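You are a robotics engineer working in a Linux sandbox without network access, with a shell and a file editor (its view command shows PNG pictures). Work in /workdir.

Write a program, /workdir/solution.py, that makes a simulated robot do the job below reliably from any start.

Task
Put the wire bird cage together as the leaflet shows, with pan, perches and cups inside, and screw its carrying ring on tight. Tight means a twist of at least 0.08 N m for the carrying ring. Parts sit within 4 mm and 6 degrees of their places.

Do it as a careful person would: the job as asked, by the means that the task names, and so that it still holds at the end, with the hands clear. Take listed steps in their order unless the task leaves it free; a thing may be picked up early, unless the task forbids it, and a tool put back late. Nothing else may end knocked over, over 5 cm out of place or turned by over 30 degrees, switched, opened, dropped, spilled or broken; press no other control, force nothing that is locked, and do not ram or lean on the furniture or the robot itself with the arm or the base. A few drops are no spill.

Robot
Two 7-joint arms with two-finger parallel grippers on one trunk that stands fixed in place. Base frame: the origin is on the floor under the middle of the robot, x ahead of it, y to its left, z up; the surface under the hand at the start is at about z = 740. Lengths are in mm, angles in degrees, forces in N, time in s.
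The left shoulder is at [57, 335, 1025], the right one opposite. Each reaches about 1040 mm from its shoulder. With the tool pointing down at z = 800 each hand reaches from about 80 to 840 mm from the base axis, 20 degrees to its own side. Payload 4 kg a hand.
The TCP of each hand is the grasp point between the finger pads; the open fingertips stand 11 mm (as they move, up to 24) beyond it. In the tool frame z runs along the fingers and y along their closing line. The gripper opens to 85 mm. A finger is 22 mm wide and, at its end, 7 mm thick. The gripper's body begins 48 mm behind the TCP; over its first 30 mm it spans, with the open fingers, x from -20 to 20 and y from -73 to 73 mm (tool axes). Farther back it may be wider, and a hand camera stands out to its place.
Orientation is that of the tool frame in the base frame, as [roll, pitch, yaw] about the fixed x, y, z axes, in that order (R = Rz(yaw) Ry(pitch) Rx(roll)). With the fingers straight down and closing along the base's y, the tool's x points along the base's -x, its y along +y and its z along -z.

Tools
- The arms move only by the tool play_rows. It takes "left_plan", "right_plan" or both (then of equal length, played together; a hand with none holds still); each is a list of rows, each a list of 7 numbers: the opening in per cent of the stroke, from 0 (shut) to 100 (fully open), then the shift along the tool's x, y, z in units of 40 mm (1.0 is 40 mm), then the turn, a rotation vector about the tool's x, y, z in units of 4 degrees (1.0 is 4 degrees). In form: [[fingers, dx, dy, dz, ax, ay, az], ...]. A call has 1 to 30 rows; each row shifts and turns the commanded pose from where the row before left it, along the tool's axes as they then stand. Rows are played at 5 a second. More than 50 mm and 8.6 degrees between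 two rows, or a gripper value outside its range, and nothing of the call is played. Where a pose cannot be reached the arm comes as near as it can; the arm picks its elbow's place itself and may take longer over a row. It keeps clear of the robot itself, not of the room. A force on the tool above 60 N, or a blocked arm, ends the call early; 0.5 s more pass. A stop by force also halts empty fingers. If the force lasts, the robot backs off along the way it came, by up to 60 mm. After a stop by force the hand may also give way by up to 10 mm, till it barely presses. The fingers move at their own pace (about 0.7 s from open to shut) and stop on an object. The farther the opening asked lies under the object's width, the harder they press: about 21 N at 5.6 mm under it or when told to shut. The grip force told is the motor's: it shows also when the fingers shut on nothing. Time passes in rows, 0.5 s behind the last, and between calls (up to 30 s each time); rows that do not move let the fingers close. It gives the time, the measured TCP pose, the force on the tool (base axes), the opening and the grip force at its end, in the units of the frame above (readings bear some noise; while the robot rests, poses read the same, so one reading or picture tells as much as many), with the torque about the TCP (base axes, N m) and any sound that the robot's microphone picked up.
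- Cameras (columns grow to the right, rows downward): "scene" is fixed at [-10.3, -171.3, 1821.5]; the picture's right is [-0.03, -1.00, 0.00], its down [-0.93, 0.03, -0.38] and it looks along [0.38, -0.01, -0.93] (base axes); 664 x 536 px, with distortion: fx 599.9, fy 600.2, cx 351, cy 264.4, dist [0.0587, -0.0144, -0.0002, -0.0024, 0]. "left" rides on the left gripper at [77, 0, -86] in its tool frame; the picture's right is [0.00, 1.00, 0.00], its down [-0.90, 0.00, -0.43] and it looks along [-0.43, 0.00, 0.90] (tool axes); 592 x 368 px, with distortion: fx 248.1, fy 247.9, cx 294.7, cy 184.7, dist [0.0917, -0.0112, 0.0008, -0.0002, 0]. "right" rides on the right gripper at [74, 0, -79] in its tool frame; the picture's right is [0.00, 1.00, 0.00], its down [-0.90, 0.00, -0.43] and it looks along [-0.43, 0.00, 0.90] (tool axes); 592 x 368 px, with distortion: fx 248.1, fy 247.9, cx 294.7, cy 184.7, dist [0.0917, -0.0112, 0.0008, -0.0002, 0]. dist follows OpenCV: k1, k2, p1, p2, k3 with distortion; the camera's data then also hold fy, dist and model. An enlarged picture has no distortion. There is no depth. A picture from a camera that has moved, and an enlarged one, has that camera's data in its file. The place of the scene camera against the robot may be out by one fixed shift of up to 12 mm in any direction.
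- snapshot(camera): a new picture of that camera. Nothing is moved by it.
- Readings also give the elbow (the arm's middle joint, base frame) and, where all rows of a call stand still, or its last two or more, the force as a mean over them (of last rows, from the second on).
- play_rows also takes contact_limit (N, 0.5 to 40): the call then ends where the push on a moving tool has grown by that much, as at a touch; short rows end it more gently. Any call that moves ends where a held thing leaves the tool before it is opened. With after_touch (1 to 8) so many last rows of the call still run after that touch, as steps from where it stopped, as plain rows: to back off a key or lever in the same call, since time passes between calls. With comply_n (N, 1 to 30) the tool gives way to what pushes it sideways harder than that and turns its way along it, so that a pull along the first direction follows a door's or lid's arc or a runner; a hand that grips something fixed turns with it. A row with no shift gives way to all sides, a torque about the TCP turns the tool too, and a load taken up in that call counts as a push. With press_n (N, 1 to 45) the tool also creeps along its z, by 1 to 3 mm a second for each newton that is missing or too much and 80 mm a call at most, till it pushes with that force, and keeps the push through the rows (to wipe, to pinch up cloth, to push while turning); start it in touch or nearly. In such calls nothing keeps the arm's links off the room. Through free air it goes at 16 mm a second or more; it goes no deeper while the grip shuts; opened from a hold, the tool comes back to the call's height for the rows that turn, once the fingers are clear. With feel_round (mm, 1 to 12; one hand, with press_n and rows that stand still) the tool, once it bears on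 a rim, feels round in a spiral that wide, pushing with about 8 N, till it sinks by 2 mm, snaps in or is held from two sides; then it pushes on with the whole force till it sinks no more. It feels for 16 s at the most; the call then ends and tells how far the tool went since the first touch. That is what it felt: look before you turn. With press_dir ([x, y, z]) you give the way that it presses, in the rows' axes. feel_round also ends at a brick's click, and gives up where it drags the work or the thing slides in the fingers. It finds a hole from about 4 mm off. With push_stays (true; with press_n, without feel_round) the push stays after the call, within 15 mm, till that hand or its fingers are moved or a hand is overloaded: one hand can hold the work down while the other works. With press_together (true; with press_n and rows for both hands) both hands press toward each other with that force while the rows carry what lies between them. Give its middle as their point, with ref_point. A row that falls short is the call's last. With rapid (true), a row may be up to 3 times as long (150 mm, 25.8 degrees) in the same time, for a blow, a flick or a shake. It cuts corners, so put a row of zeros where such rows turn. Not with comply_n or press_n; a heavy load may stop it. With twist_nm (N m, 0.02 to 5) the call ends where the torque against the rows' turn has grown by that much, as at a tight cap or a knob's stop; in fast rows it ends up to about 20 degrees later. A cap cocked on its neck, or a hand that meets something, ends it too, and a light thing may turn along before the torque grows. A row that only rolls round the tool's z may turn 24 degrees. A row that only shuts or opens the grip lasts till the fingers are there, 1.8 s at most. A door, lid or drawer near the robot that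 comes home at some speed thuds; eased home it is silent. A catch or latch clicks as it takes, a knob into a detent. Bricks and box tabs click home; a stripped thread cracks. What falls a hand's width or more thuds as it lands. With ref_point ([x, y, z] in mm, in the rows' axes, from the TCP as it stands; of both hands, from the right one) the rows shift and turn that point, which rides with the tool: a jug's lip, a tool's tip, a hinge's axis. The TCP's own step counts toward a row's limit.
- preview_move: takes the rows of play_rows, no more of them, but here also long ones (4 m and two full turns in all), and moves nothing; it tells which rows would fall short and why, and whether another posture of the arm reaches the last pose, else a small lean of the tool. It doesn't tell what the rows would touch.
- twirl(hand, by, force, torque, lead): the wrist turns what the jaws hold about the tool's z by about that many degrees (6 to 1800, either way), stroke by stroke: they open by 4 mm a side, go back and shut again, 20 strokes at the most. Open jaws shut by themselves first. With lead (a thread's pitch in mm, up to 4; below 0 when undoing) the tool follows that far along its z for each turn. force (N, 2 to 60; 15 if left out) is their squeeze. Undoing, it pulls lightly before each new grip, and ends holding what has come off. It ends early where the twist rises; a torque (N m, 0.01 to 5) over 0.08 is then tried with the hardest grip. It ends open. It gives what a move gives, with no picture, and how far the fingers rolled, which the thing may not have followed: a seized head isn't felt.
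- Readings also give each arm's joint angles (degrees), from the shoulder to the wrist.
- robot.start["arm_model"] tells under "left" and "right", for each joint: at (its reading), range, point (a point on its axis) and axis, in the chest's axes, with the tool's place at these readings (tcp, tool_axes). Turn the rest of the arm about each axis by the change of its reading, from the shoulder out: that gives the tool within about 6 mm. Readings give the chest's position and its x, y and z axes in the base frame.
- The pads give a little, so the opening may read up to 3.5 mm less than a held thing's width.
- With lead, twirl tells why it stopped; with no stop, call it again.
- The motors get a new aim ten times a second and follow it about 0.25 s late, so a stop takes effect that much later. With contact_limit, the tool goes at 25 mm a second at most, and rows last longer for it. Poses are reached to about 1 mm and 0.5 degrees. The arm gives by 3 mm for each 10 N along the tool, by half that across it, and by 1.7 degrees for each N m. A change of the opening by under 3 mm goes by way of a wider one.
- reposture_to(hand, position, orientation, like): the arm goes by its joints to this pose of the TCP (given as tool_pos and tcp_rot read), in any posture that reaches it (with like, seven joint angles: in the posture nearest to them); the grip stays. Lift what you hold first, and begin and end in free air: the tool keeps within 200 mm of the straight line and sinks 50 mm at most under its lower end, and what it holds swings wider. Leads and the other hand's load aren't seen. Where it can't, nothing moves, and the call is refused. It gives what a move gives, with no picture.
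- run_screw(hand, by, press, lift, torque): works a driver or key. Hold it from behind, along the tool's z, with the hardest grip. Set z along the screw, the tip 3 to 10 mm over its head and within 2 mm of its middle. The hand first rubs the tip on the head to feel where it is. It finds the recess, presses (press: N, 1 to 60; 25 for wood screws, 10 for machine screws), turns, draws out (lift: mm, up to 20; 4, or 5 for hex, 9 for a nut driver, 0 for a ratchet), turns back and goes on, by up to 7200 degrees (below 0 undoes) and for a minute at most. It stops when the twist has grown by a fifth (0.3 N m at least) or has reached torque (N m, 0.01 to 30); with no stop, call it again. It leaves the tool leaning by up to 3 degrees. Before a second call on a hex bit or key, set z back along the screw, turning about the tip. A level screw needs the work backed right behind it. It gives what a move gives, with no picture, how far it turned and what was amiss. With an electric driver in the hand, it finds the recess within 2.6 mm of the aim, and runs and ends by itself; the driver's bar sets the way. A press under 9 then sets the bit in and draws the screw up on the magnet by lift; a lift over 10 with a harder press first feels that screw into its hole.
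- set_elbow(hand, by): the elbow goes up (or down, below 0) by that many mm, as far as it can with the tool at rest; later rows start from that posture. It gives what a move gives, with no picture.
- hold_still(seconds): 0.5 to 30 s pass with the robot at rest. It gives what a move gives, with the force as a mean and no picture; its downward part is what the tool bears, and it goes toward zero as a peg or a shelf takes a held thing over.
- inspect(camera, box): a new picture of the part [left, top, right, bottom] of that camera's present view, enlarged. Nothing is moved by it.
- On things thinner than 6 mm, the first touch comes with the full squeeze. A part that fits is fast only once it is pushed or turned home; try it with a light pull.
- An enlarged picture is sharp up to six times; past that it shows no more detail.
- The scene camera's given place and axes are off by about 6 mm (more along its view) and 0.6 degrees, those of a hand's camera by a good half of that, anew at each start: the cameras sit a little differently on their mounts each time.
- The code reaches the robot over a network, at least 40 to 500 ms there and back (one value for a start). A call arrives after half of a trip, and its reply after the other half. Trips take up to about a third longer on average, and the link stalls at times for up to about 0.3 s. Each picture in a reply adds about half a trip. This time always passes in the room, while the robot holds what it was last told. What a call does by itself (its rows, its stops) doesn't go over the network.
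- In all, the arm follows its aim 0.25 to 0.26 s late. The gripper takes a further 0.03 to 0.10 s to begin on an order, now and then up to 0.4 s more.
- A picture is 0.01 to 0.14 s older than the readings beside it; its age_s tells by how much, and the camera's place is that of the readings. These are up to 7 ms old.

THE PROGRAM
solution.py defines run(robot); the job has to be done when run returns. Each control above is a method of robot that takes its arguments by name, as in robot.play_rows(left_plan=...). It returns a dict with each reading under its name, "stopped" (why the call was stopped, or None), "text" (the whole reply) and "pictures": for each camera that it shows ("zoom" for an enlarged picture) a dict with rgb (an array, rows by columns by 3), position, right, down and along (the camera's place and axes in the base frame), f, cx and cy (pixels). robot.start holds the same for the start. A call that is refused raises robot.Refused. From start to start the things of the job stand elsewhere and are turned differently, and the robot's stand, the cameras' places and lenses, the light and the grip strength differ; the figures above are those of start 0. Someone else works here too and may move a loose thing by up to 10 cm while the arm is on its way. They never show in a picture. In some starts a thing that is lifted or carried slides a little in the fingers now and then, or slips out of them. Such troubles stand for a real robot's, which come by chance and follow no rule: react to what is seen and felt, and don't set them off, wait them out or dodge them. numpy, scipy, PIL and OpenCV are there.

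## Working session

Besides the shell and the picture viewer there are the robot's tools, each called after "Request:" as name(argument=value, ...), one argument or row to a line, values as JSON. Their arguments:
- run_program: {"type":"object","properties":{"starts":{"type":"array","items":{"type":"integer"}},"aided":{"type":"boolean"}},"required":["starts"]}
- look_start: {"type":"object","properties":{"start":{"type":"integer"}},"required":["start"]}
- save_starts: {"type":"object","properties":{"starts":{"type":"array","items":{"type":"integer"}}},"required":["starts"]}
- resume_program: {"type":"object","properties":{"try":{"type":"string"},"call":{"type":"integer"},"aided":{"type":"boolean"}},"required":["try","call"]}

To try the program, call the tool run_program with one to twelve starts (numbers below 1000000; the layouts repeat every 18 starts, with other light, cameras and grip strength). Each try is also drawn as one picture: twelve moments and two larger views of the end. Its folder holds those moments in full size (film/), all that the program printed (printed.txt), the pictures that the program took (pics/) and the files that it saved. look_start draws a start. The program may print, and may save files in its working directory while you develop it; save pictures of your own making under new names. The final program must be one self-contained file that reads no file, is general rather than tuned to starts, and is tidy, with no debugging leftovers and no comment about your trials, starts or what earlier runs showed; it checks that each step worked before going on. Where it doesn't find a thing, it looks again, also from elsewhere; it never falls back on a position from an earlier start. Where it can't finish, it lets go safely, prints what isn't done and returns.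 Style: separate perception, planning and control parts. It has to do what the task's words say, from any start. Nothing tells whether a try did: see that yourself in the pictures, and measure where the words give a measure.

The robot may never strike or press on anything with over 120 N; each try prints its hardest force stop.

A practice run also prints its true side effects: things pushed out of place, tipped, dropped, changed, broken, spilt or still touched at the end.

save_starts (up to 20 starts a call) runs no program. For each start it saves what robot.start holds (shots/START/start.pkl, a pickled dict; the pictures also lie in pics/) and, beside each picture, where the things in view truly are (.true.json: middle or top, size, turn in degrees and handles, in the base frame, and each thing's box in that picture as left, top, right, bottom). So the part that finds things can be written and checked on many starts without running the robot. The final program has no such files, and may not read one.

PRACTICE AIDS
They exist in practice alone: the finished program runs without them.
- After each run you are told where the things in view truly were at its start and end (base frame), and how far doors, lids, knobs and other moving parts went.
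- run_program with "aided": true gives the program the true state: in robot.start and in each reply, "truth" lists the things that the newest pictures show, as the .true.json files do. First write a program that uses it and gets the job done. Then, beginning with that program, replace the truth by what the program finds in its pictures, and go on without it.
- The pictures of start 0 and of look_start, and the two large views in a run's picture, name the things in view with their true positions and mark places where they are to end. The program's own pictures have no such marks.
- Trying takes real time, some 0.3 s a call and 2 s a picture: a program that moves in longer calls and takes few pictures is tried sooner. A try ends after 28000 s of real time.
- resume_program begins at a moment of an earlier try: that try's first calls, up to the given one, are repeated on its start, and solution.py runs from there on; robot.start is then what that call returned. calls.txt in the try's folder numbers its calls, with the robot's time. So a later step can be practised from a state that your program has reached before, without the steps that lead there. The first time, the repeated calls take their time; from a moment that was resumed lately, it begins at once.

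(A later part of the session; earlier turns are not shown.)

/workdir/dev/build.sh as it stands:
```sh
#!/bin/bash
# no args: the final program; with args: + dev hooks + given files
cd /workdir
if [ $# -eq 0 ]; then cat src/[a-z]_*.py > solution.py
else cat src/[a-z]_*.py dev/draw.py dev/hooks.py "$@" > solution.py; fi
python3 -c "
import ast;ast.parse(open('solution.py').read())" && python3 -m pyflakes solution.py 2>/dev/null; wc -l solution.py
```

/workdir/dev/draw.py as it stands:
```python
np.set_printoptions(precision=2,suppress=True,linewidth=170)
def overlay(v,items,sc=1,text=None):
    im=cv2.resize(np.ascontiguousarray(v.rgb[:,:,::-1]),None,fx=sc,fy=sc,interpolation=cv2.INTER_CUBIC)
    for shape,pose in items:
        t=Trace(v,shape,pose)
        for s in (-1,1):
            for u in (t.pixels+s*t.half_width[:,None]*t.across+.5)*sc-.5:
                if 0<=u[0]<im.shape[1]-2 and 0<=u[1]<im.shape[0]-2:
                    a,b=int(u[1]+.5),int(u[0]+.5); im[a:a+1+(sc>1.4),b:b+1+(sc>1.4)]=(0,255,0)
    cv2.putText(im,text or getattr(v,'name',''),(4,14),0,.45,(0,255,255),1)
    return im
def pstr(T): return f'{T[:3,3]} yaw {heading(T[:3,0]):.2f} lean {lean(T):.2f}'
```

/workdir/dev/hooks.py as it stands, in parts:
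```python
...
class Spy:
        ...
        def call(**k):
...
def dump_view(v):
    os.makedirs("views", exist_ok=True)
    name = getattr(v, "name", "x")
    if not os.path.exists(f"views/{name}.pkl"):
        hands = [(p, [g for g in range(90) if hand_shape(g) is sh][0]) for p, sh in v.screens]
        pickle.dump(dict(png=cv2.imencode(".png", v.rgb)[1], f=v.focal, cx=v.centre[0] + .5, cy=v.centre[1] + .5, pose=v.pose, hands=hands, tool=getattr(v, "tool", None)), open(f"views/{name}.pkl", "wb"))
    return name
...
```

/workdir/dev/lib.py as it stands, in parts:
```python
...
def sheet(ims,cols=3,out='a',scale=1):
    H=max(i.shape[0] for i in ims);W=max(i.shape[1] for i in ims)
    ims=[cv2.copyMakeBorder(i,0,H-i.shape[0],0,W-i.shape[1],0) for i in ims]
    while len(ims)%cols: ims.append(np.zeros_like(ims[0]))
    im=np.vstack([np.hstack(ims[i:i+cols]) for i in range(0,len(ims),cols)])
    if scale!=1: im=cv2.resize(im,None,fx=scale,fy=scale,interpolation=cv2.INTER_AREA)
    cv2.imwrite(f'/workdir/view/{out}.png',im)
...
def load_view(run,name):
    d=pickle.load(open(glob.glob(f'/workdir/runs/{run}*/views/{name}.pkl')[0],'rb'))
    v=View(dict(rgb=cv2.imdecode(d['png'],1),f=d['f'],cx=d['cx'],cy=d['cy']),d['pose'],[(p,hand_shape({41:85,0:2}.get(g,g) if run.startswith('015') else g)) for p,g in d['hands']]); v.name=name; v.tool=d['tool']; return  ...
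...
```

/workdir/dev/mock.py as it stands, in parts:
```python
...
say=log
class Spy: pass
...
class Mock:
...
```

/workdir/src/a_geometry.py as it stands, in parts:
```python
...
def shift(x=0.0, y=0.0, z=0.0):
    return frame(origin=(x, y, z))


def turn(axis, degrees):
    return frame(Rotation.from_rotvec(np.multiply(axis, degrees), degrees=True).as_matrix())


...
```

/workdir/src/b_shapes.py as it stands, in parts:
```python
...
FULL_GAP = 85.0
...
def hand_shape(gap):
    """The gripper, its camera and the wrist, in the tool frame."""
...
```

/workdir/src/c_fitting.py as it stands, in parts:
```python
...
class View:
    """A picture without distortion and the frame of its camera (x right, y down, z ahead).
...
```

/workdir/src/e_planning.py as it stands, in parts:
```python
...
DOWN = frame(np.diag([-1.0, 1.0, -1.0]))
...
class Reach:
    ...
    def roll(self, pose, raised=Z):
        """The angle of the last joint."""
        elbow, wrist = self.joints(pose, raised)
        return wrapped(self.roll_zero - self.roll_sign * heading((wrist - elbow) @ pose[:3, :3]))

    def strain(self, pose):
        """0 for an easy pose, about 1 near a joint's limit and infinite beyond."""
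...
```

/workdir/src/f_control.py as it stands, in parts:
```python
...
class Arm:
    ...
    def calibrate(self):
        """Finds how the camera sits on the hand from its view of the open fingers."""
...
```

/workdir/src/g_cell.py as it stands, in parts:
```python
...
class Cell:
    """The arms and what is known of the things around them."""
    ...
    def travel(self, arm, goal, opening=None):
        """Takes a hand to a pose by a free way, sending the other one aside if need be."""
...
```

View /workdir/view/a.png

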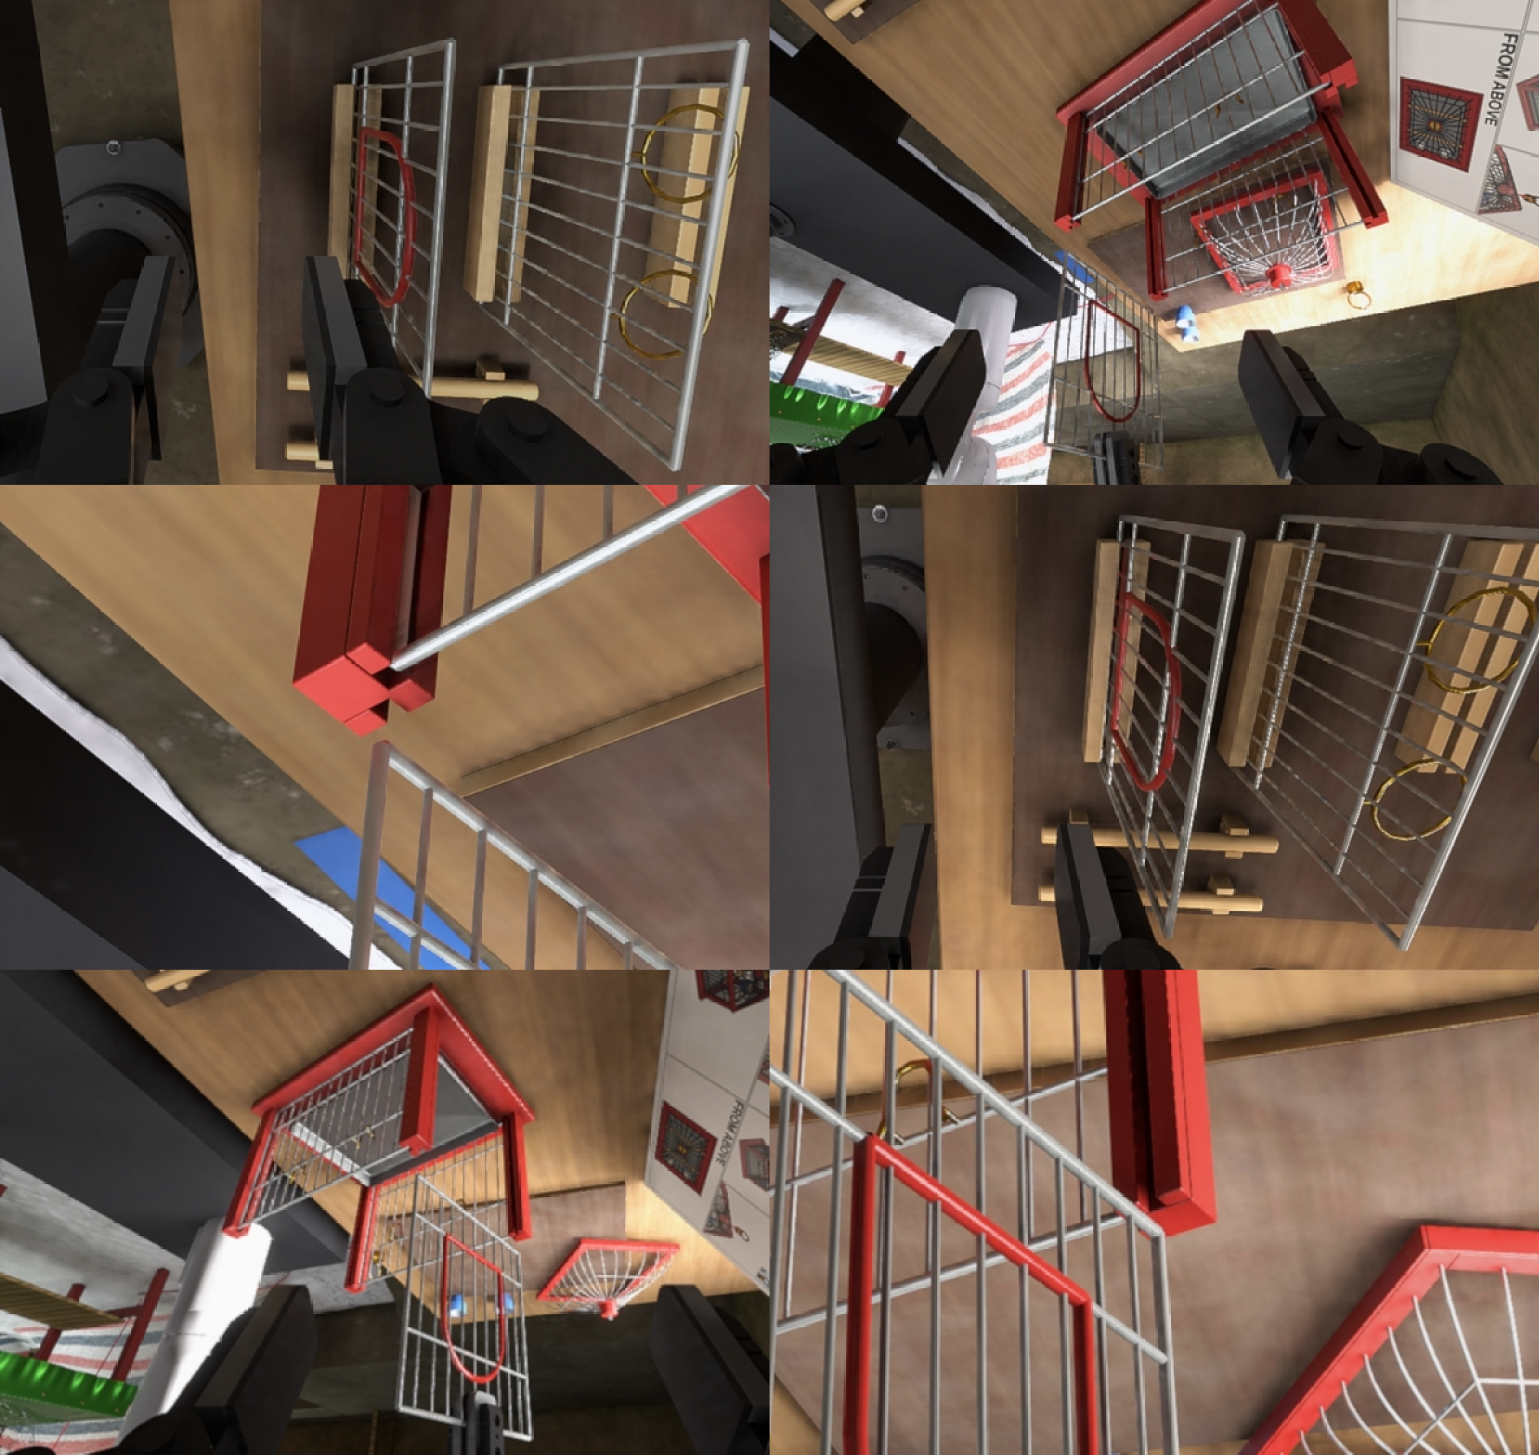

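```bash
cd /workdir; cat > dev/x6.py <<'PYEOF'
def run(robot):
    robot = Spy(robot); cell = Cell(robot); say("cal", [bool(a.calibrate()) for a in cell.arms])
    left, right = cell.arms
    pickle.dump([a.mount for a in cell.arms], open("mounts.pkl", "wb"))
    for k, (arm, x, y, pitch) in enumerate([(left, 330, 280, 0), (left, 560, 280, 12), (right, 560, -140, 12), (right, 330, -140, 0), (right, 330, -560, 0), (right, 560, -560, 12)]):
        cell.travel(arm, shift(x, y, cell.table + 350) @ turn(Y, -pitch) @ DOWN, FULL_GAP)
        for j, b in enumerate([[0, 0, 592, 368], [0, 0, 355, 221], [237, 0, 592, 221]]):
            picture = arm.call("inspect", camera=arm.side, box=b)["pictures"]["zoom"]
            v = View(picture, arm.pose @ arm.mount, [(a.pose, hand_shape(round(a.gap))) for a in cell.arms]); v.name = f"s{k}_{j}"; v.tool = arm.pose
            dump_view(v)
PYEOF
dev/build.sh dev/xcommon.py dev/x6.py; cd dev; python3 - <<'PYEOF'
from mock import *
r=Mock(0); cell=Cell(r); left,right=cell.arms
for arm,x,y,pitch in [(left, 330, 280, 0), (left, 560, 280, 12), (right, 560, -140, 12), (right, 330, -140, 0), (right, 330, -560, 0), (right, 560, -560, 12)]:
    p=shift(x,y,1090)@turn(Y,-pitch)@DOWN; print(arm.side,arm.reach.strain(p),arm.reach.roll(p))
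PYEOF
```

```text
1451 solution.py
left 0.0 169.7713522118853
left 0.0 173.66118052765648
right 0.0 156.27631302183693
right 0.0 145.3999713360007
right 0.0 -139.21981347591392
right 0.0 -150.87547871766944
```

```bash
cd /workdir; sed -i 's/enumerate(\[(left, 330.*/enumerate([(left, 420, 280, 0), (left, 490, 280, 33), (right, 420, -140, 0), (right, 490, -140, 33), (right, 490, -560, 33), (right, 420, -560, 0)]):/; s/turn(Y, -pitch) @ DOWN/turn(Y, -pitch) @ turn(Z, 180) @ DOWN/' dev/x6.py; dev/build.sh dev/xcommon.py dev/x6.py; cd dev; python3 - <<'PYEOF'
from mock import *
r=Mock(0); cell=Cell(r); left,right=cell.arms
for arm,x,y,pitch in [(left, 420, 280, 0), (left, 490, 280, 33), (right, 420, -140, 0), (right, 490, -140, 33), (right, 490, -560, 33), (right, 420, -560, 0)]:
    p=shift(x,y,1090)@turn(Y,-pitch)@turn(Z,180)@DOWN; print(arm.side,arm.reach.strain(p),arm.reach.roll(p))
PYEOF
```

```text
1451 solution.py
left 0.0 -7.475668268892832
left 0.0 -16.220191920395422
right 0.0 -27.24613908401352
right 0.0 -48.856720712365046
right 0.0 55.40178651313627
right 0.0 33.024713856593735
```

Request:
run_program(
  starts=[20],
  aided=true,
)

```text
start 20: the program ran to its end; ended at 26 s after 26 calls; force stops 0; side effects: none; picture: runs/022_start20/film.png
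truly, at the start (base frame, mm): cage base middle [449.0, -84.0, 818.0], turned -91.0 degrees; tin pan middle [342.0, -364.0, 758.0], turned -85.0 degrees; cage roof middle [575.0, -454.0, 789.0], turned 76.0 degrees; long cage wall middle [577.0, 297.0, 819.0], turned -88.0 degrees; long cage wall middle [507.0, 294.0, 819.0], turned -88.0 degrees; ringed cage wall middle [290.0, 5.0, 761.0], turned 85.0 degrees; cage door wall middle [334.0, 288.0, 819.0], turned -88.0 degrees; wooden perch middle [368.0, 182.0, 764.0], turned -88.0 degrees; blue feed cup middle [292.0, -159.0, 756.0], turned 20.0 degrees; wooden perch middle [369.0, 139.0, 764.0], turned -88.0 degrees; blue feed cup middle [391.0, -616.0, 756.0], turned 124.0 degrees; carrying ring middle [306.0, -546.0, 774.0], turned 23.0 degrees; parts board middle [445.0, 257.0, 755.0], turned -88.0 degrees; leaflet middle [764.0, -27.0, 873.0], turned -90.0 degrees
truly, at the end (base frame, mm): cage base middle [449.0, -84.0, 818.0], turned -91.0 degrees; tin pan middle [342.0, -364.0, 758.0], turned -85.0 degrees; cage roof middle [575.0, -454.0, 789.0], turned 76.0 degrees; long cage wall middle [577.0, 297.0, 819.0], turned -88.0 degrees; long cage wall middle [507.0, 294.0, 819.0], turned -88.0 degrees; ringed cage wall middle [290.0, 5.0, 761.0], turned 85.0 degrees; cage door wall middle [334.0, 288.0, 819.0], turned -88.0 degrees; wooden perch middle [368.0, 182.0, 764.0], turned -88.0 degrees; blue feed cup middle [292.0, -159.0, 756.0], turned 20.0 degrees; wooden perch middle [369.0, 139.0, 764.0], turned -88.0 degrees; blue feed cup middle [391.0, -616.0, 756.0], turned 124.0 degrees; carrying ring middle [306.0, -546.0, 774.0], turned 23.0 degrees; parts board middle [445.0, 257.0, 755.0],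 turned -88.0 degrees; parts board middle [443.0, -390.0, 744.0], turned -85.0 degrees
cal [True, True]
```

```bash
cd /workdir/dev; python3 - <<'PYEOF'
from lib import *
ims=[load_view('022',f's{k}_{j}').rgb[...,::-1].copy() for k in range(6) for j in (0,1,2)]
sheet(ims,3,'a',0.8)
PYEOF
```

```text
(no output)
```

View /workdir/view/a.png

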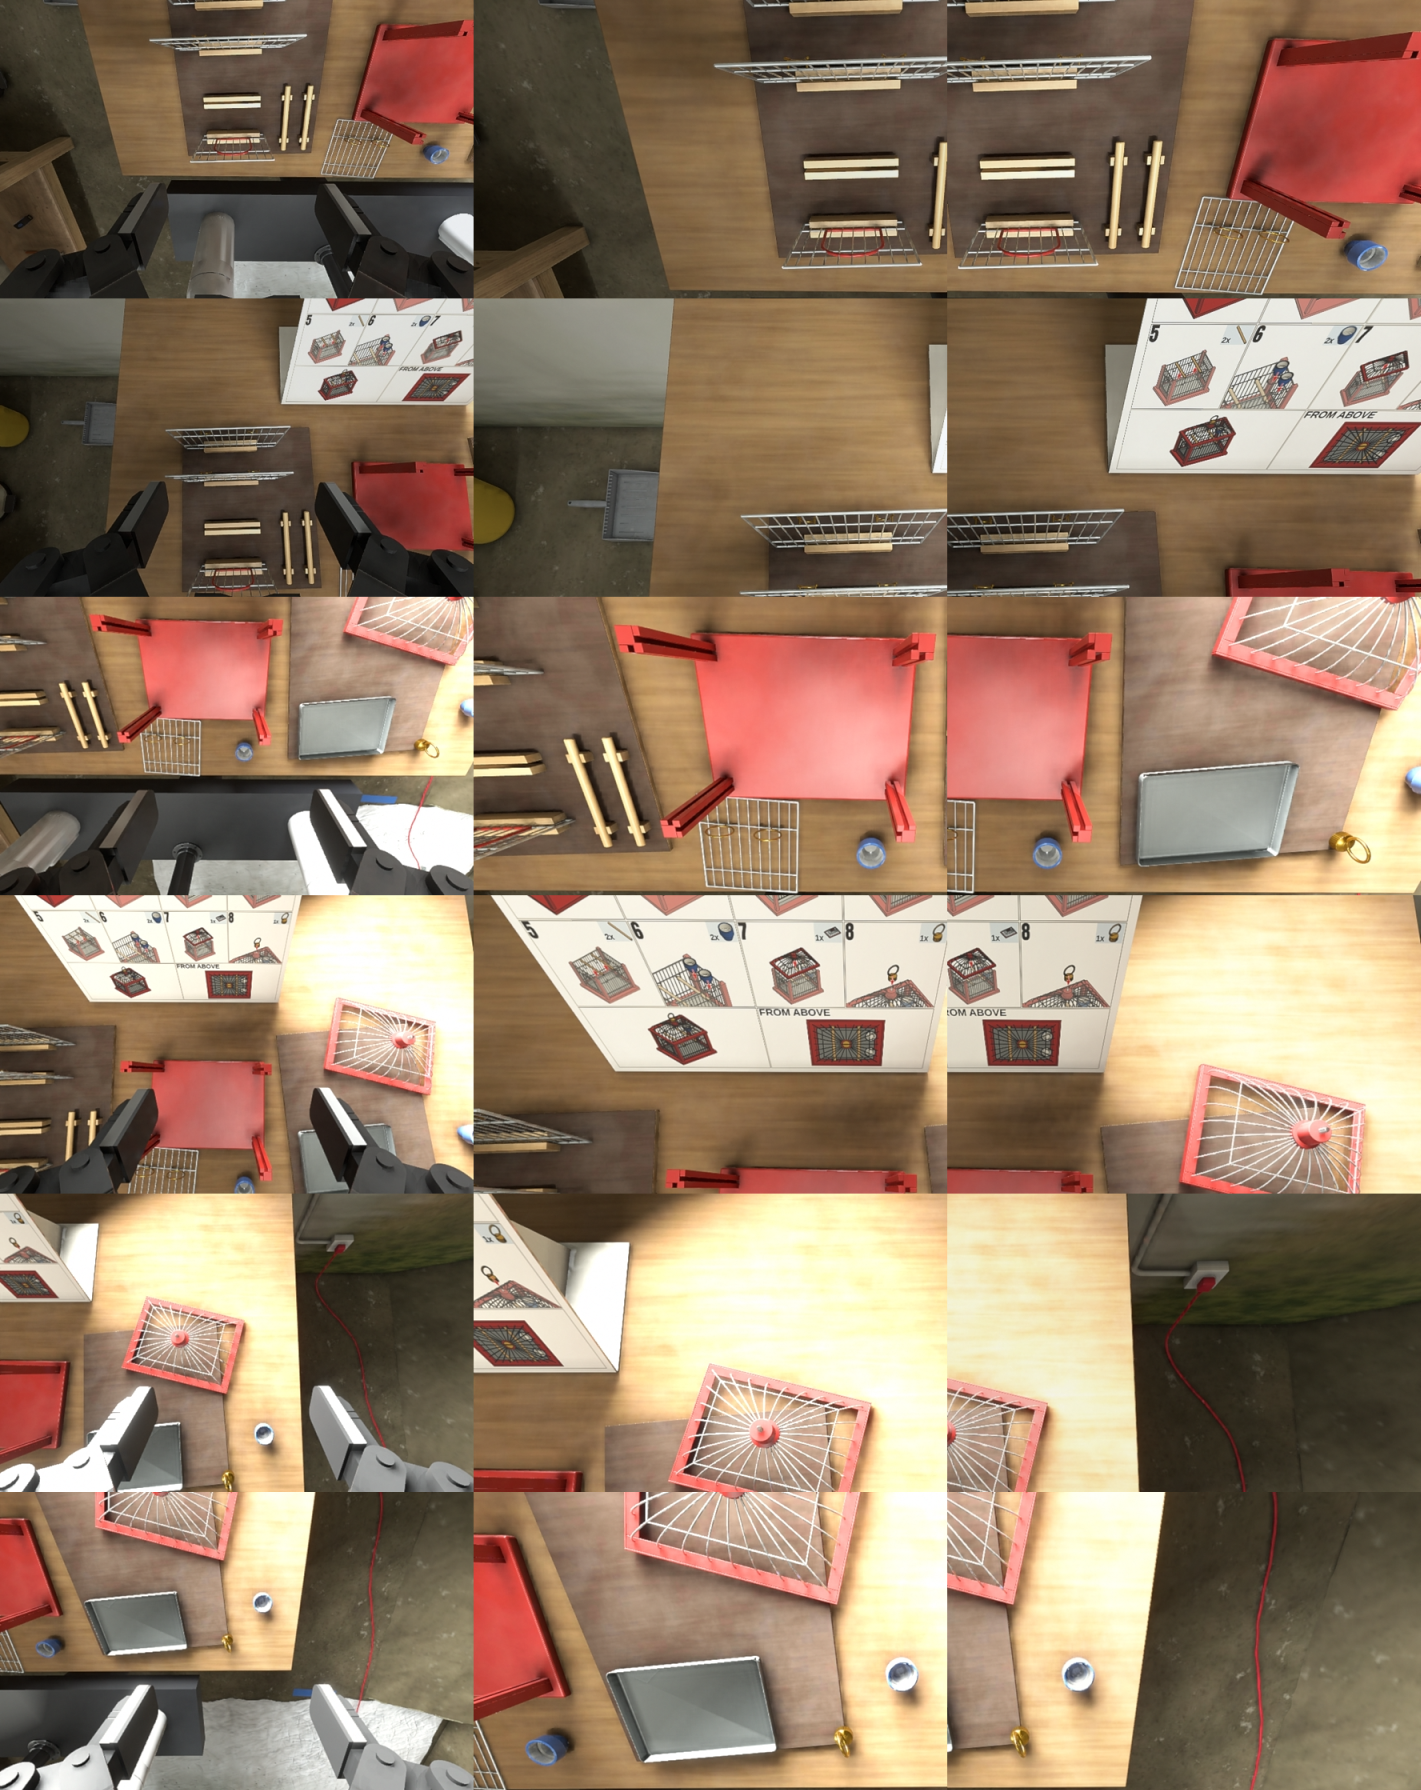

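Request:
run_program(
  starts=[18,19,21,22,23,24,25,26,27],
  aided=true,
)

```text
start 18: the program ran to its end; ended at 26 s after 26 calls; force stops 0; side effects: none; picture: runs/023_start18/film.png
truly, at the start (base frame, mm): cage base middle [468.0, -182.0, 818.0], turned -94.0 degrees; tin pan middle [327.0, -435.0, 758.0], turned -90.0 degrees; cage roof middle [534.0, -520.0, 791.0], turned -175.0 degrees; long cage wall middle [568.0, 143.0, 819.0], turned -98.0 degrees; long cage wall middle [499.0, 152.0, 819.0], turned -98.0 degrees; ringed cage wall middle [422.0, 163.0, 817.0], turned -98.0 degrees; cage door wall middle [327.0, 175.0, 819.0], turned -98.0 degrees; wooden perch middle [342.0, 65.0, 764.0], turned -98.0 degrees; blue feed cup middle [301.0, -643.0, 756.0], turned -180.0 degrees; wooden perch middle [336.0, 23.0, 764.0], turned -98.0 degrees; blue feed cup middle [285.0, -187.0, 756.0], turned -51.0 degrees; carrying ring middle [538.0, -713.0, 765.0], turned 26.0 degrees; parts board middle [431.0, 126.0, 755.0], turned -98.0 degrees; leaflet middle [738.0, -155.0, 873.0], turned -87.0 degrees; parts board middle [425.0, -470.0, 744.0], turned -90.0 degrees
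truly, at the end (base frame, mm): cage base middle [468.0, -182.0, 818.0], turned -94.0 degrees; tin pan middle [327.0, -435.0, 758.0], turned -90.0 degrees; cage roof middle [534.0, -520.0, 791.0], turned -175.0 degrees; long cage wall middle [568.0, 143.0, 819.0], turned -98.0 degrees; long cage wall middle [499.0, 152.0, 819.0], turned -98.0 degrees; ringed cage wall middle [422.0, 163.0, 817.0], turned -98.0 degrees; cage door wall middle [327.0, 175.0, 819.0], turned -98.0 degrees; wooden perch middle [342.0, 65.0, 764.0], turned -98.0 degrees; blue feed cup middle [301.0, -643.0, 756.0], turned -180.0 degrees; wooden perch middle [336.0, 23.0, 764.0], turned -98.0 degrees; blue feed cup middle [285.0, -187.0, 756.0], turned -51.0 degrees; carrying ring middle [538.0, -713.0, 765.0], turned 26.0 degrees; parts board middle [425.0, -470.0, 744.0], turned -90.0 degrees; parts board middle [431.0, 126.0, 755.0], turned -98.0 degrees
cal [True, True]

start 19: the program ran to its end; ended at 25 s after 26 calls; force stops 0; side effects: none; picture: runs/023_start19/film.png
truly, at the start (base frame, mm): cage base middle [532.0, -153.0, 818.0], turned -174.0 degrees; tin pan middle [377.0, -385.0, 758.0], turned -90.0 degrees; cage roof middle [550.0, -395.0, 791.0], turned -90.0 degrees; long cage wall middle [604.0, 208.0, 819.0], turned -95.0 degrees; long cage wall middle [534.0, 215.0, 819.0], turned -95.0 degrees; ringed cage wall middle [456.0, 222.0, 817.0], turned -95.0 degrees; cage door wall middle [361.0, 231.0, 819.0], turned -95.0 degrees; wooden perch middle [381.0, 121.0, 764.0], turned -95.0 degrees; blue feed cup middle [342.0, -618.0, 756.0], turned -104.0 degrees; wooden perch middle [377.0, 79.0, 764.0], turned -95.0 degrees; blue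 feed cup middle [365.0, -529.0, 765.0], turned -165.0 degrees; carrying ring middle [651.0, -609.0, 765.0], turned 167.0 degrees; parts board middle [467.0, 186.0, 755.0], turned -95.0 degrees; leaflet middle [795.0, -148.0, 873.0], turned -89.0 degrees; parts board middle [475.0, -420.0, 744.0], turned -90.0 degrees
truly, at the end (base frame, mm): cage base middle [532.0, -153.0, 818.0], turned -174.0 degrees; tin pan middle [377.0, -385.0, 758.0], turned -90.0 degrees; cage roof middle [550.0, -395.0, 791.0], turned -90.0 degrees; long cage wall middle [604.0, 208.0, 819.0], turned -95.0 degrees; long cage wall middle [534.0, 215.0, 819.0], turned -95.0 degrees; ringed cage wall middle [456.0, 222.0, 817.0], turned -95.0 degrees; cage door wall middle [361.0, 231.0, 819.0], turned -95.0 degrees; wooden perch middle [381.0, 121.0, 764.0], turned -95.0 degrees; blue feed cup middle [342.0, -618.0, 756.0], turned -104.0 degrees; wooden perch middle [377.0, 79.0, 764.0], turned -95.0 degrees; blue feed cup middle [365.0, -529.0, 765.0], turned -165.0 degrees; carrying ring middle [651.0, -609.0, 765.0], turned 167.0 degrees; parts board middle [467.0, 186.0, 755.0], turned -95.0 degrees; parts board middle [475.0, -420.0, 744.0], turned -90.0 degrees
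cal [True, True]

start 21: the program crashed; ended at 27 s after 13 calls; force stops 0; side effects: none; picture: runs/023_start21/film.png
truly, at the start (base frame, mm): cage base middle [395.0, -168.0, 818.0], turned -164.0 degrees; tin pan middle [351.0, -469.0, 758.0], turned -93.0 degrees; cage roof middle [567.0, -619.0, 789.0], turned 61.0 degrees; long cage wall middle [563.0, 176.0, 819.0], turned -89.0 degrees; long cage wall middle [493.0, 175.0, 819.0], turned -89.0 degrees; ringed cage wall middle [415.0, 174.0, 817.0], turned -89.0 degrees; cage door wall middle [319.0, 172.0, 819.0], turned -89.0 degrees; wooden perch middle [351.0, 66.0, 764.0], turned -89.0 degrees; blue feed cup middle [298.0, -640.0, 765.0], turned 13.0 degrees; wooden perch middle [352.0, 23.0, 764.0], turned -89.0 degrees; blue feed cup middle [380.0, -673.0, 756.0], turned 34.0 degrees; carrying ring middle [226.0, -453.0, 765.0], turned -89.0 degrees; parts board middle [430.0, 139.0, 755.0], turned -89.0 degrees; leaflet middle [754.0, -180.0, 873.0], turned -95.0 degrees
truly, at the end (base frame, mm): cage base middle [395.0, -168.0, 818.0], turned -164.0 degrees; tin pan middle [351.0, -469.0, 758.0], turned -93.0 degrees; cage roof middle [567.0, -619.0, 789.0], turned 61.0 degrees; long cage wall middle [563.0, 176.0, 819.0], turned -89.0 degrees; long cage wall middle [493.0, 175.0, 819.0], turned -89.0 degrees; ringed cage wall middle [415.0, 174.0, 817.0], turned -89.0 degrees; cage door wall middle [319.0, 172.0, 819.0], turned -89.0 degrees; wooden perch middle [351.0, 66.0, 764.0], turned -89.0 degrees; blue feed cup middle [298.0, -640.0, 765.0], turned 13.0 degrees; wooden perch middle [352.0, 23.0, 764.0], turned -89.0 degrees; blue feed cup middle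 [380.0, -673.0, 756.0], turned 34.0 degrees; carrying ring middle [226.0, -453.0, 765.0], turned -89.0 degrees; parts board middle [430.0, 139.0, 755.0], turned -89.0 degrees; leaflet middle [754.0, -180.0, 873.0], turned -95.0 degrees
cal [True, True]
Traceback (most recent call last):
  File "solution.py", line 1447, in run
    cell.travel(arm, shift(x, y, cell.table + 350) @ turn(Y, -pitch) @ turn(Z, 180) @ DOWN, FULL_GAP)
    ~~~~~~~~~~~^^^^^^^^^^^^^^^^^^^^^^^^^^^^^^^^^^^^^^^^^^^^^^^^^^^^^^^^^^^^^^^^^^^^^^^^^^^^^^^^^^^^^^
  File "solution.py", line 1002, in travel
    arm.follow(legs, opening)
    ~~~~~~~~~~^^^^^^^^^^^^^^^
  File "solution.py", line 859, in follow
    raise Trouble(f"the {self.side} hand ended {distance:.0f} mm and {angle:.0f} degrees short: {stopped}")
<run_path>.Trouble: the right hand ended 16 mm and 151 degrees short: None

start 22: the program ran to its end; ended at 28 s after 26 calls; force stops 0; side effects: none; picture: runs/023_start22/film.png
truly, at the start (base frame, mm): cage base middle [543.0, -194.0, 818.0], turned -175.0 degrees; tin pan middle [330.0, -371.0, 758.0], turned 91.0 degrees; cage roof middle [632.0, -503.0, 791.0], turned 169.0 degrees; long cage wall middle [609.0, 117.0, 819.0], turned -99.0 degrees; long cage wall middle [540.0, 127.0, 819.0], turned -99.0 degrees; ringed cage wall middle [463.0, 139.0, 817.0], turned -99.0 degrees; cage door wall middle [368.0, 153.0, 819.0], turned -99.0 degrees; wooden perch middle [382.0, 43.0, 764.0], turned -99.0 degrees; blue feed cup middle [289.0, -601.0, 757.0], turned 91.0 degrees; wooden perch middle [376.0, 0.0, 764.0], turned -99.0 degrees; blue feed cup middle [601.0, -697.0, 756.0], turned -79.0 degrees; carrying ring middle [388.0, -723.0, 765.0], turned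 158.0 degrees; parts board middle [472.0, 102.0, 755.0], turned -99.0 degrees; parts board middle [475.0, -470.0, 744.0], turned -90.0 degrees; leaflet middle [817.0, -132.0, 873.0], turned -91.0 degrees
truly, at the end (base frame, mm): cage base middle [543.0, -194.0, 818.0], turned -175.0 degrees; tin pan middle [330.0, -371.0, 758.0], turned 91.0 degrees; cage roof middle [632.0, -503.0, 791.0], turned 169.0 degrees; long cage wall middle [609.0, 117.0, 819.0], turned -99.0 degrees; long cage wall middle [540.0, 127.0, 819.0], turned -99.0 degrees; ringed cage wall middle [463.0, 139.0, 817.0], turned -99.0 degrees; cage door wall middle [368.0, 153.0, 819.0], turned -99.0 degrees; wooden perch middle [382.0, 43.0, 764.0], turned -99.0 degrees; blue feed cup middle [289.0, -601.0, 757.0], turned 91.0 degrees; wooden perch middle [376.0, 0.0, 764.0], turned -99.0 degrees; carrying ring middle [388.0, -723.0, 765.0], turned 158.0 degrees; parts board middle [475.0, -470.0, 744.0], turned -90.0 degrees; parts board middle [472.0, 102.0, 755.0], turned -99.0 degrees
cal [True, True]

start 23: the program ran to its end; ended at 23 s after 26 calls; force stops 0; side effects: none; picture: runs/023_start23/film.png
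truly, at the start (base frame, mm): cage base middle [579.0, -26.0, 818.0], turned 179.0 degrees; tin pan middle [419.0, -378.0, 758.0], turned -86.0 degrees; cage roof middle [593.0, -376.0, 791.0], turned -86.0 degrees; long cage wall middle [652.0, 283.0, 819.0], turned -87.0 degrees; long cage wall middle [582.0, 280.0, 819.0], turned -87.0 degrees; ringed cage wall middle [504.0, 276.0, 817.0], turned -87.0 degrees; cage door wall middle [408.0, 271.0, 819.0], turned -87.0 degrees; wooden perch middle [444.0, 166.0, 764.0], turned -87.0 degrees; blue feed cup middle [518.0, -616.0, 756.0], turned -161.0 degrees; wooden perch middle [446.0, 123.0, 764.0], turned -87.0 degrees; blue feed cup middle [699.0, -592.0, 756.0], turned 70.0 degrees; carrying ring middle [546.0, -547.0, 774.0], turned -105.0 degrees; parts board middle [520.0, 242.0, 755.0], turned -87.0 degrees
truly, at the end (base frame, mm): cage base middle [579.0, -26.0, 818.0], turned 179.0 degrees; tin pan middle [419.0, -378.0, 758.0], turned -86.0 degrees; cage roof middle [593.0, -376.0, 791.0], turned -86.0 degrees; long cage wall middle [652.0, 283.0, 819.0], turned -87.0 degrees; long cage wall middle [582.0, 280.0, 819.0], turned -87.0 degrees; ringed cage wall middle [504.0, 276.0, 817.0], turned -87.0 degrees; cage door wall middle [408.0, 271.0, 819.0], turned -87.0 degrees; wooden perch middle [444.0, 166.0, 764.0], turned -87.0 degrees; blue feed cup middle [518.0, -616.0, 756.0], turned -161.0 degrees; wooden perch middle [446.0, 123.0, 764.0], turned -87.0 degrees; blue feed cup middle [699.0, -592.0, 756.0], turned 70.0 degrees; carrying ring middle [546.0, -547.0, 774.0], turned -105.0 degrees; parts board middle [520.0, 242.0, 755.0], turned -87.0 degrees; parts board middle [519.0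, -406.0, 744.0], turned -86.0 degrees
cal [True, True]

start 24: the program ran to its end; ended at 23 s after 26 calls; force stops 0; side effects: none; picture: runs/023_start24/film.png
truly, at the start (base frame, mm): cage base middle [349.0, -173.0, 818.0], turned -105.0 degrees; tin pan middle [327.0, -435.0, 758.0], turned -90.0 degrees; cage roof middle [500.0, -445.0, 791.0], turned -90.0 degrees; long cage wall middle [553.0, 155.0, 819.0], turned -91.0 degrees; long cage wall middle [483.0, 156.0, 819.0], turned -91.0 degrees; ringed cage wall middle [405.0, 158.0, 817.0], turned -91.0 degrees; cage door wall middle [309.0, 160.0, 819.0], turned -91.0 degrees; wooden perch middle [336.0, 53.0, 764.0], turned -91.0 degrees; blue feed cup middle [528.0, -719.0, 756.0], turned 165.0 degrees; wooden perch middle [335.0, 10.0, 764.0], turned -91.0 degrees; blue feed cup middle [339.0, -567.0, 765.0], turned -153.0 degrees; carrying ring middle [374.0, -673.0, 765.0], turned 14.0 degrees; parts board middle [418.0, 123.0, 755.0], turned -91.0 degrees; leaflet middle [774.0, -126.0, 873.0], turned -78.0 degrees; parts board middle [425.0, -470.0, 744.0], turned -90.0 degrees
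truly, at the end (base frame, mm): cage base middle [349.0, -173.0, 818.0], turned -105.0 degrees; tin pan middle [327.0, -435.0, 758.0], turned -90.0 degrees; cage roof middle [500.0, -445.0, 791.0], turned -90.0 degrees; long cage wall middle [553.0, 155.0, 819.0], turned -91.0 degrees; long cage wall middle [483.0, 156.0, 819.0], turned -91.0 degrees; ringed cage wall middle [405.0, 158.0, 817.0], turned -91.0 degrees; cage door wall middle [309.0, 160.0, 819.0], turned -91.0 degrees; wooden perch middle [336.0, 53.0, 764.0], turned -91.0 degrees; blue feed cup middle [528.0, -719.0, 756.0], turned 165.0 degrees; wooden perch middle [335.0, 10.0, 764.0], turned -91.0 degrees; blue feed cup middle [339.0, -567.0, 765.0], turned -153.0 degrees; carrying ring middle [374.0, -673.0, 765.0], turned 14.0 degrees; parts board middle [425.0, -470.0, 744.0], turned -90.0 degrees; parts board middle [418.0, 123.0, 755.0], turned -91.0 degrees
cal [True, True]

start 25: the program ran to its end; ended at 23 s after 26 calls; force stops 0; side effects: none; picture: runs/023_start25/film.png
truly, at the start (base frame, mm): cage base middle [380.0, -169.0, 818.0], turned -163.0 degrees; tin pan middle [351.0, -429.0, 758.0], turned -90.0 degrees; cage roof middle [524.0, -440.0, 791.0], turned -90.0 degrees; long cage wall middle [576.0, 152.0, 819.0], turned -95.0 degrees; long cage wall middle [506.0, 158.0, 819.0], turned -95.0 degrees; ringed cage wall middle [428.0, 165.0, 817.0], turned -95.0 degrees; cage door wall middle [333.0, 173.0, 819.0], turned -95.0 degrees; wooden perch middle [353.0, 64.0, 764.0], turned -95.0 degrees; blue feed cup middle [380.0, -574.0, 765.0], turned -91.0 degrees; wooden perch middle [350.0, 21.0, 764.0], turned -95.0 degrees; blue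 feed cup middle [442.0, -687.0, 756.0], turned 127.0 degrees; carrying ring middle [436.0, -647.0, 756.0], turned 28.0 degrees; parts board middle [439.0, 129.0, 755.0], turned -95.0 degrees; leaflet middle [769.0, -205.0, 873.0], turned -89.0 degrees
truly, at the end (base frame, mm): cage base middle [380.0, -169.0, 818.0], turned -163.0 degrees; tin pan middle [351.0, -429.0, 758.0], turned -90.0 degrees; cage roof middle [524.0, -440.0, 791.0], turned -90.0 degrees; long cage wall middle [576.0, 152.0, 819.0], turned -95.0 degrees; long cage wall middle [506.0, 158.0, 819.0], turned -95.0 degrees; ringed cage wall middle [428.0, 165.0, 817.0], turned -95.0 degrees; cage door wall middle [333.0, 173.0, 819.0], turned -95.0 degrees; wooden perch middle [353.0, 64.0, 764.0], turned -95.0 degrees; blue feed cup middle [380.0, -574.0, 765.0], turned -91.0 degrees; wooden perch middle [350.0, 21.0, 764.0], turned -95.0 degrees; blue feed cup middle [442.0, -687.0, 756.0], turned 127.0 degrees; carrying ring middle [436.0, -647.0, 756.0], turned 28.0 degrees; parts board middle [449.0, -464.0, 744.0], turned -90.0 degrees; parts board middle [439.0, 129.0, 755.0], turned -95.0 degrees
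cal [True, True]

start 26: the program ran to its end; ended at 25 s after 26 calls; force stops 0; side effects: none; picture: runs/023_start26/film.png
truly, at the start (base frame, mm): cage base middle [463.0, -165.0, 818.0], turned 169.0 degrees; tin pan middle [346.0, -440.0, 758.0], turned -93.0 degrees; cage roof middle [518.0, -460.0, 791.0], turned -93.0 degrees; long cage wall middle [551.0, 177.0, 819.0], turned -82.0 degrees; long cage wall middle [481.0, 168.0, 819.0], turned -82.0 degrees; ringed cage wall middle [404.0, 158.0, 817.0], turned -82.0 degrees; cage door wall middle [309.0, 145.0, 819.0], turned -82.0 degrees; wooden perch middle [353.0, 43.0, 764.0], turned -82.0 degrees; blue feed cup middle [245.0, -566.0, 756.0], turned -23.0 degrees; wooden perch middle [358.0, 0.0, 764.0], turned -82.0 degrees; blue feed cup middle [387.0, -648.0, 756.0], turned 55.0 degrees; carrying ring middle [436.0, -706.0, 765.0], turned 39.0 degrees; parts board middle [423.0, 125.0, 755.0], turned -82.0 degrees; leaflet middle [770.0, -184.0, 873.0], turned -95.0 degrees; parts board middle [442.0, -481.0, 744.0], turned -93.0 degrees
truly, at the end (base frame, mm): cage base middle [463.0, -165.0, 818.0], turned 169.0 degrees; tin pan middle [346.0, -440.0, 758.0], turned -93.0 degrees; cage roof middle [518.0, -460.0, 791.0], turned -93.0 degrees; long cage wall middle [551.0, 177.0, 819.0], turned -82.0 degrees; long cage wall middle [481.0, 168.0, 819.0], turned -82.0 degrees; ringed cage wall middle [404.0, 158.0, 817.0], turned -82.0 degrees; cage door wall middle [309.0, 145.0, 819.0], turned -82.0 degrees; wooden perch middle [353.0, 43.0, 764.0], turned -82.0 degrees; blue feed cup middle [245.0, -566.0, 756.0], turned -23.0 degrees; wooden perch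 middle [358.0, 0.0, 764.0], turned -82.0 degrees; blue feed cup middle [387.0, -648.0, 756.0], turned 55.0 degrees; carrying ring middle [436.0, -706.0, 765.0], turned 39.0 degrees; parts board middle [442.0, -481.0, 744.0], turned -93.0 degrees; parts board middle [423.0, 125.0, 755.0], turned -82.0 degrees
cal [True, False]

start 27: the program ran to its end; ended at 24 s after 26 calls; force stops 0; side effects: none; picture: runs/023_start27/film.png
truly, at the start (base frame, mm): cage base middle [540.0, -184.0, 818.0], turned 83.0 degrees; tin pan middle [379.0, -445.0, 758.0], turned -91.0 degrees; cage roof middle [552.0, -459.0, 791.0], turned -91.0 degrees; long cage wall middle [623.0, 141.0, 819.0], turned -95.0 degrees; long cage wall middle [553.0, 147.0, 819.0], turned -95.0 degrees; ringed cage wall middle [475.0, 153.0, 817.0], turned -95.0 degrees; cage door wall middle [380.0, 161.0, 819.0], turned -95.0 degrees; wooden perch middle [401.0, 51.0, 764.0], turned -95.0 degrees; blue feed cup middle [282.0, -580.0, 757.0], turned -123.0 degrees; wooden perch middle [398.0, 9.0, 764.0], turned -95.0 degrees; blue feed cup middle [349.0, -680.0, 756.0], turned 152.0 degrees; carrying ring middle [536.0, -623.0, 774.0], turned -177.0 degrees; parts board middle [487.0, 117.0, 755.0], turned -95.0 degrees; parts board middle [476.0, -482.0, 744.0], turned -91.0 degrees; leaflet middle [825.0, -177.0, 873.0], turned -90.0 degrees
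truly, at the end (base frame, mm): cage base middle [540.0, -184.0, 818.0], turned 83.0 degrees; tin pan middle [379.0, -445.0, 758.0], turned -91.0 degrees; cage roof middle [552.0, -459.0, 791.0], turned -91.0 degrees; long cage wall middle [623.0, 141.0, 819.0], turned -95.0 degrees; long cage wall middle [553.0, 147.0, 819.0], turned -95.0 degrees; ringed cage wall middle [475.0, 153.0, 817.0], turned -95.0 degrees; cage door wall middle [380.0, 161.0, 819.0], turned -95.0 degrees; wooden perch middle [401.0, 51.0, 764.0], turned -95.0 degrees; blue feed cup middle [282.0, -580.0, 757.0], turned -123.0 degrees; wooden perch middle [398.0, 9.0, 764.0], turned -95.0 degrees; blue feed cup middle [349.0, -680.0, 756.0], turned 152.0 degrees; carrying ring middle [536.0, -623.0, 774.0], turned -177.0 degrees; parts board middle [476.0, -482.0, 744.0], turned -91.0 degrees; parts board middle [487.0, 117.0, 755.0], turned -95.0 degrees
cal [True, True]
```

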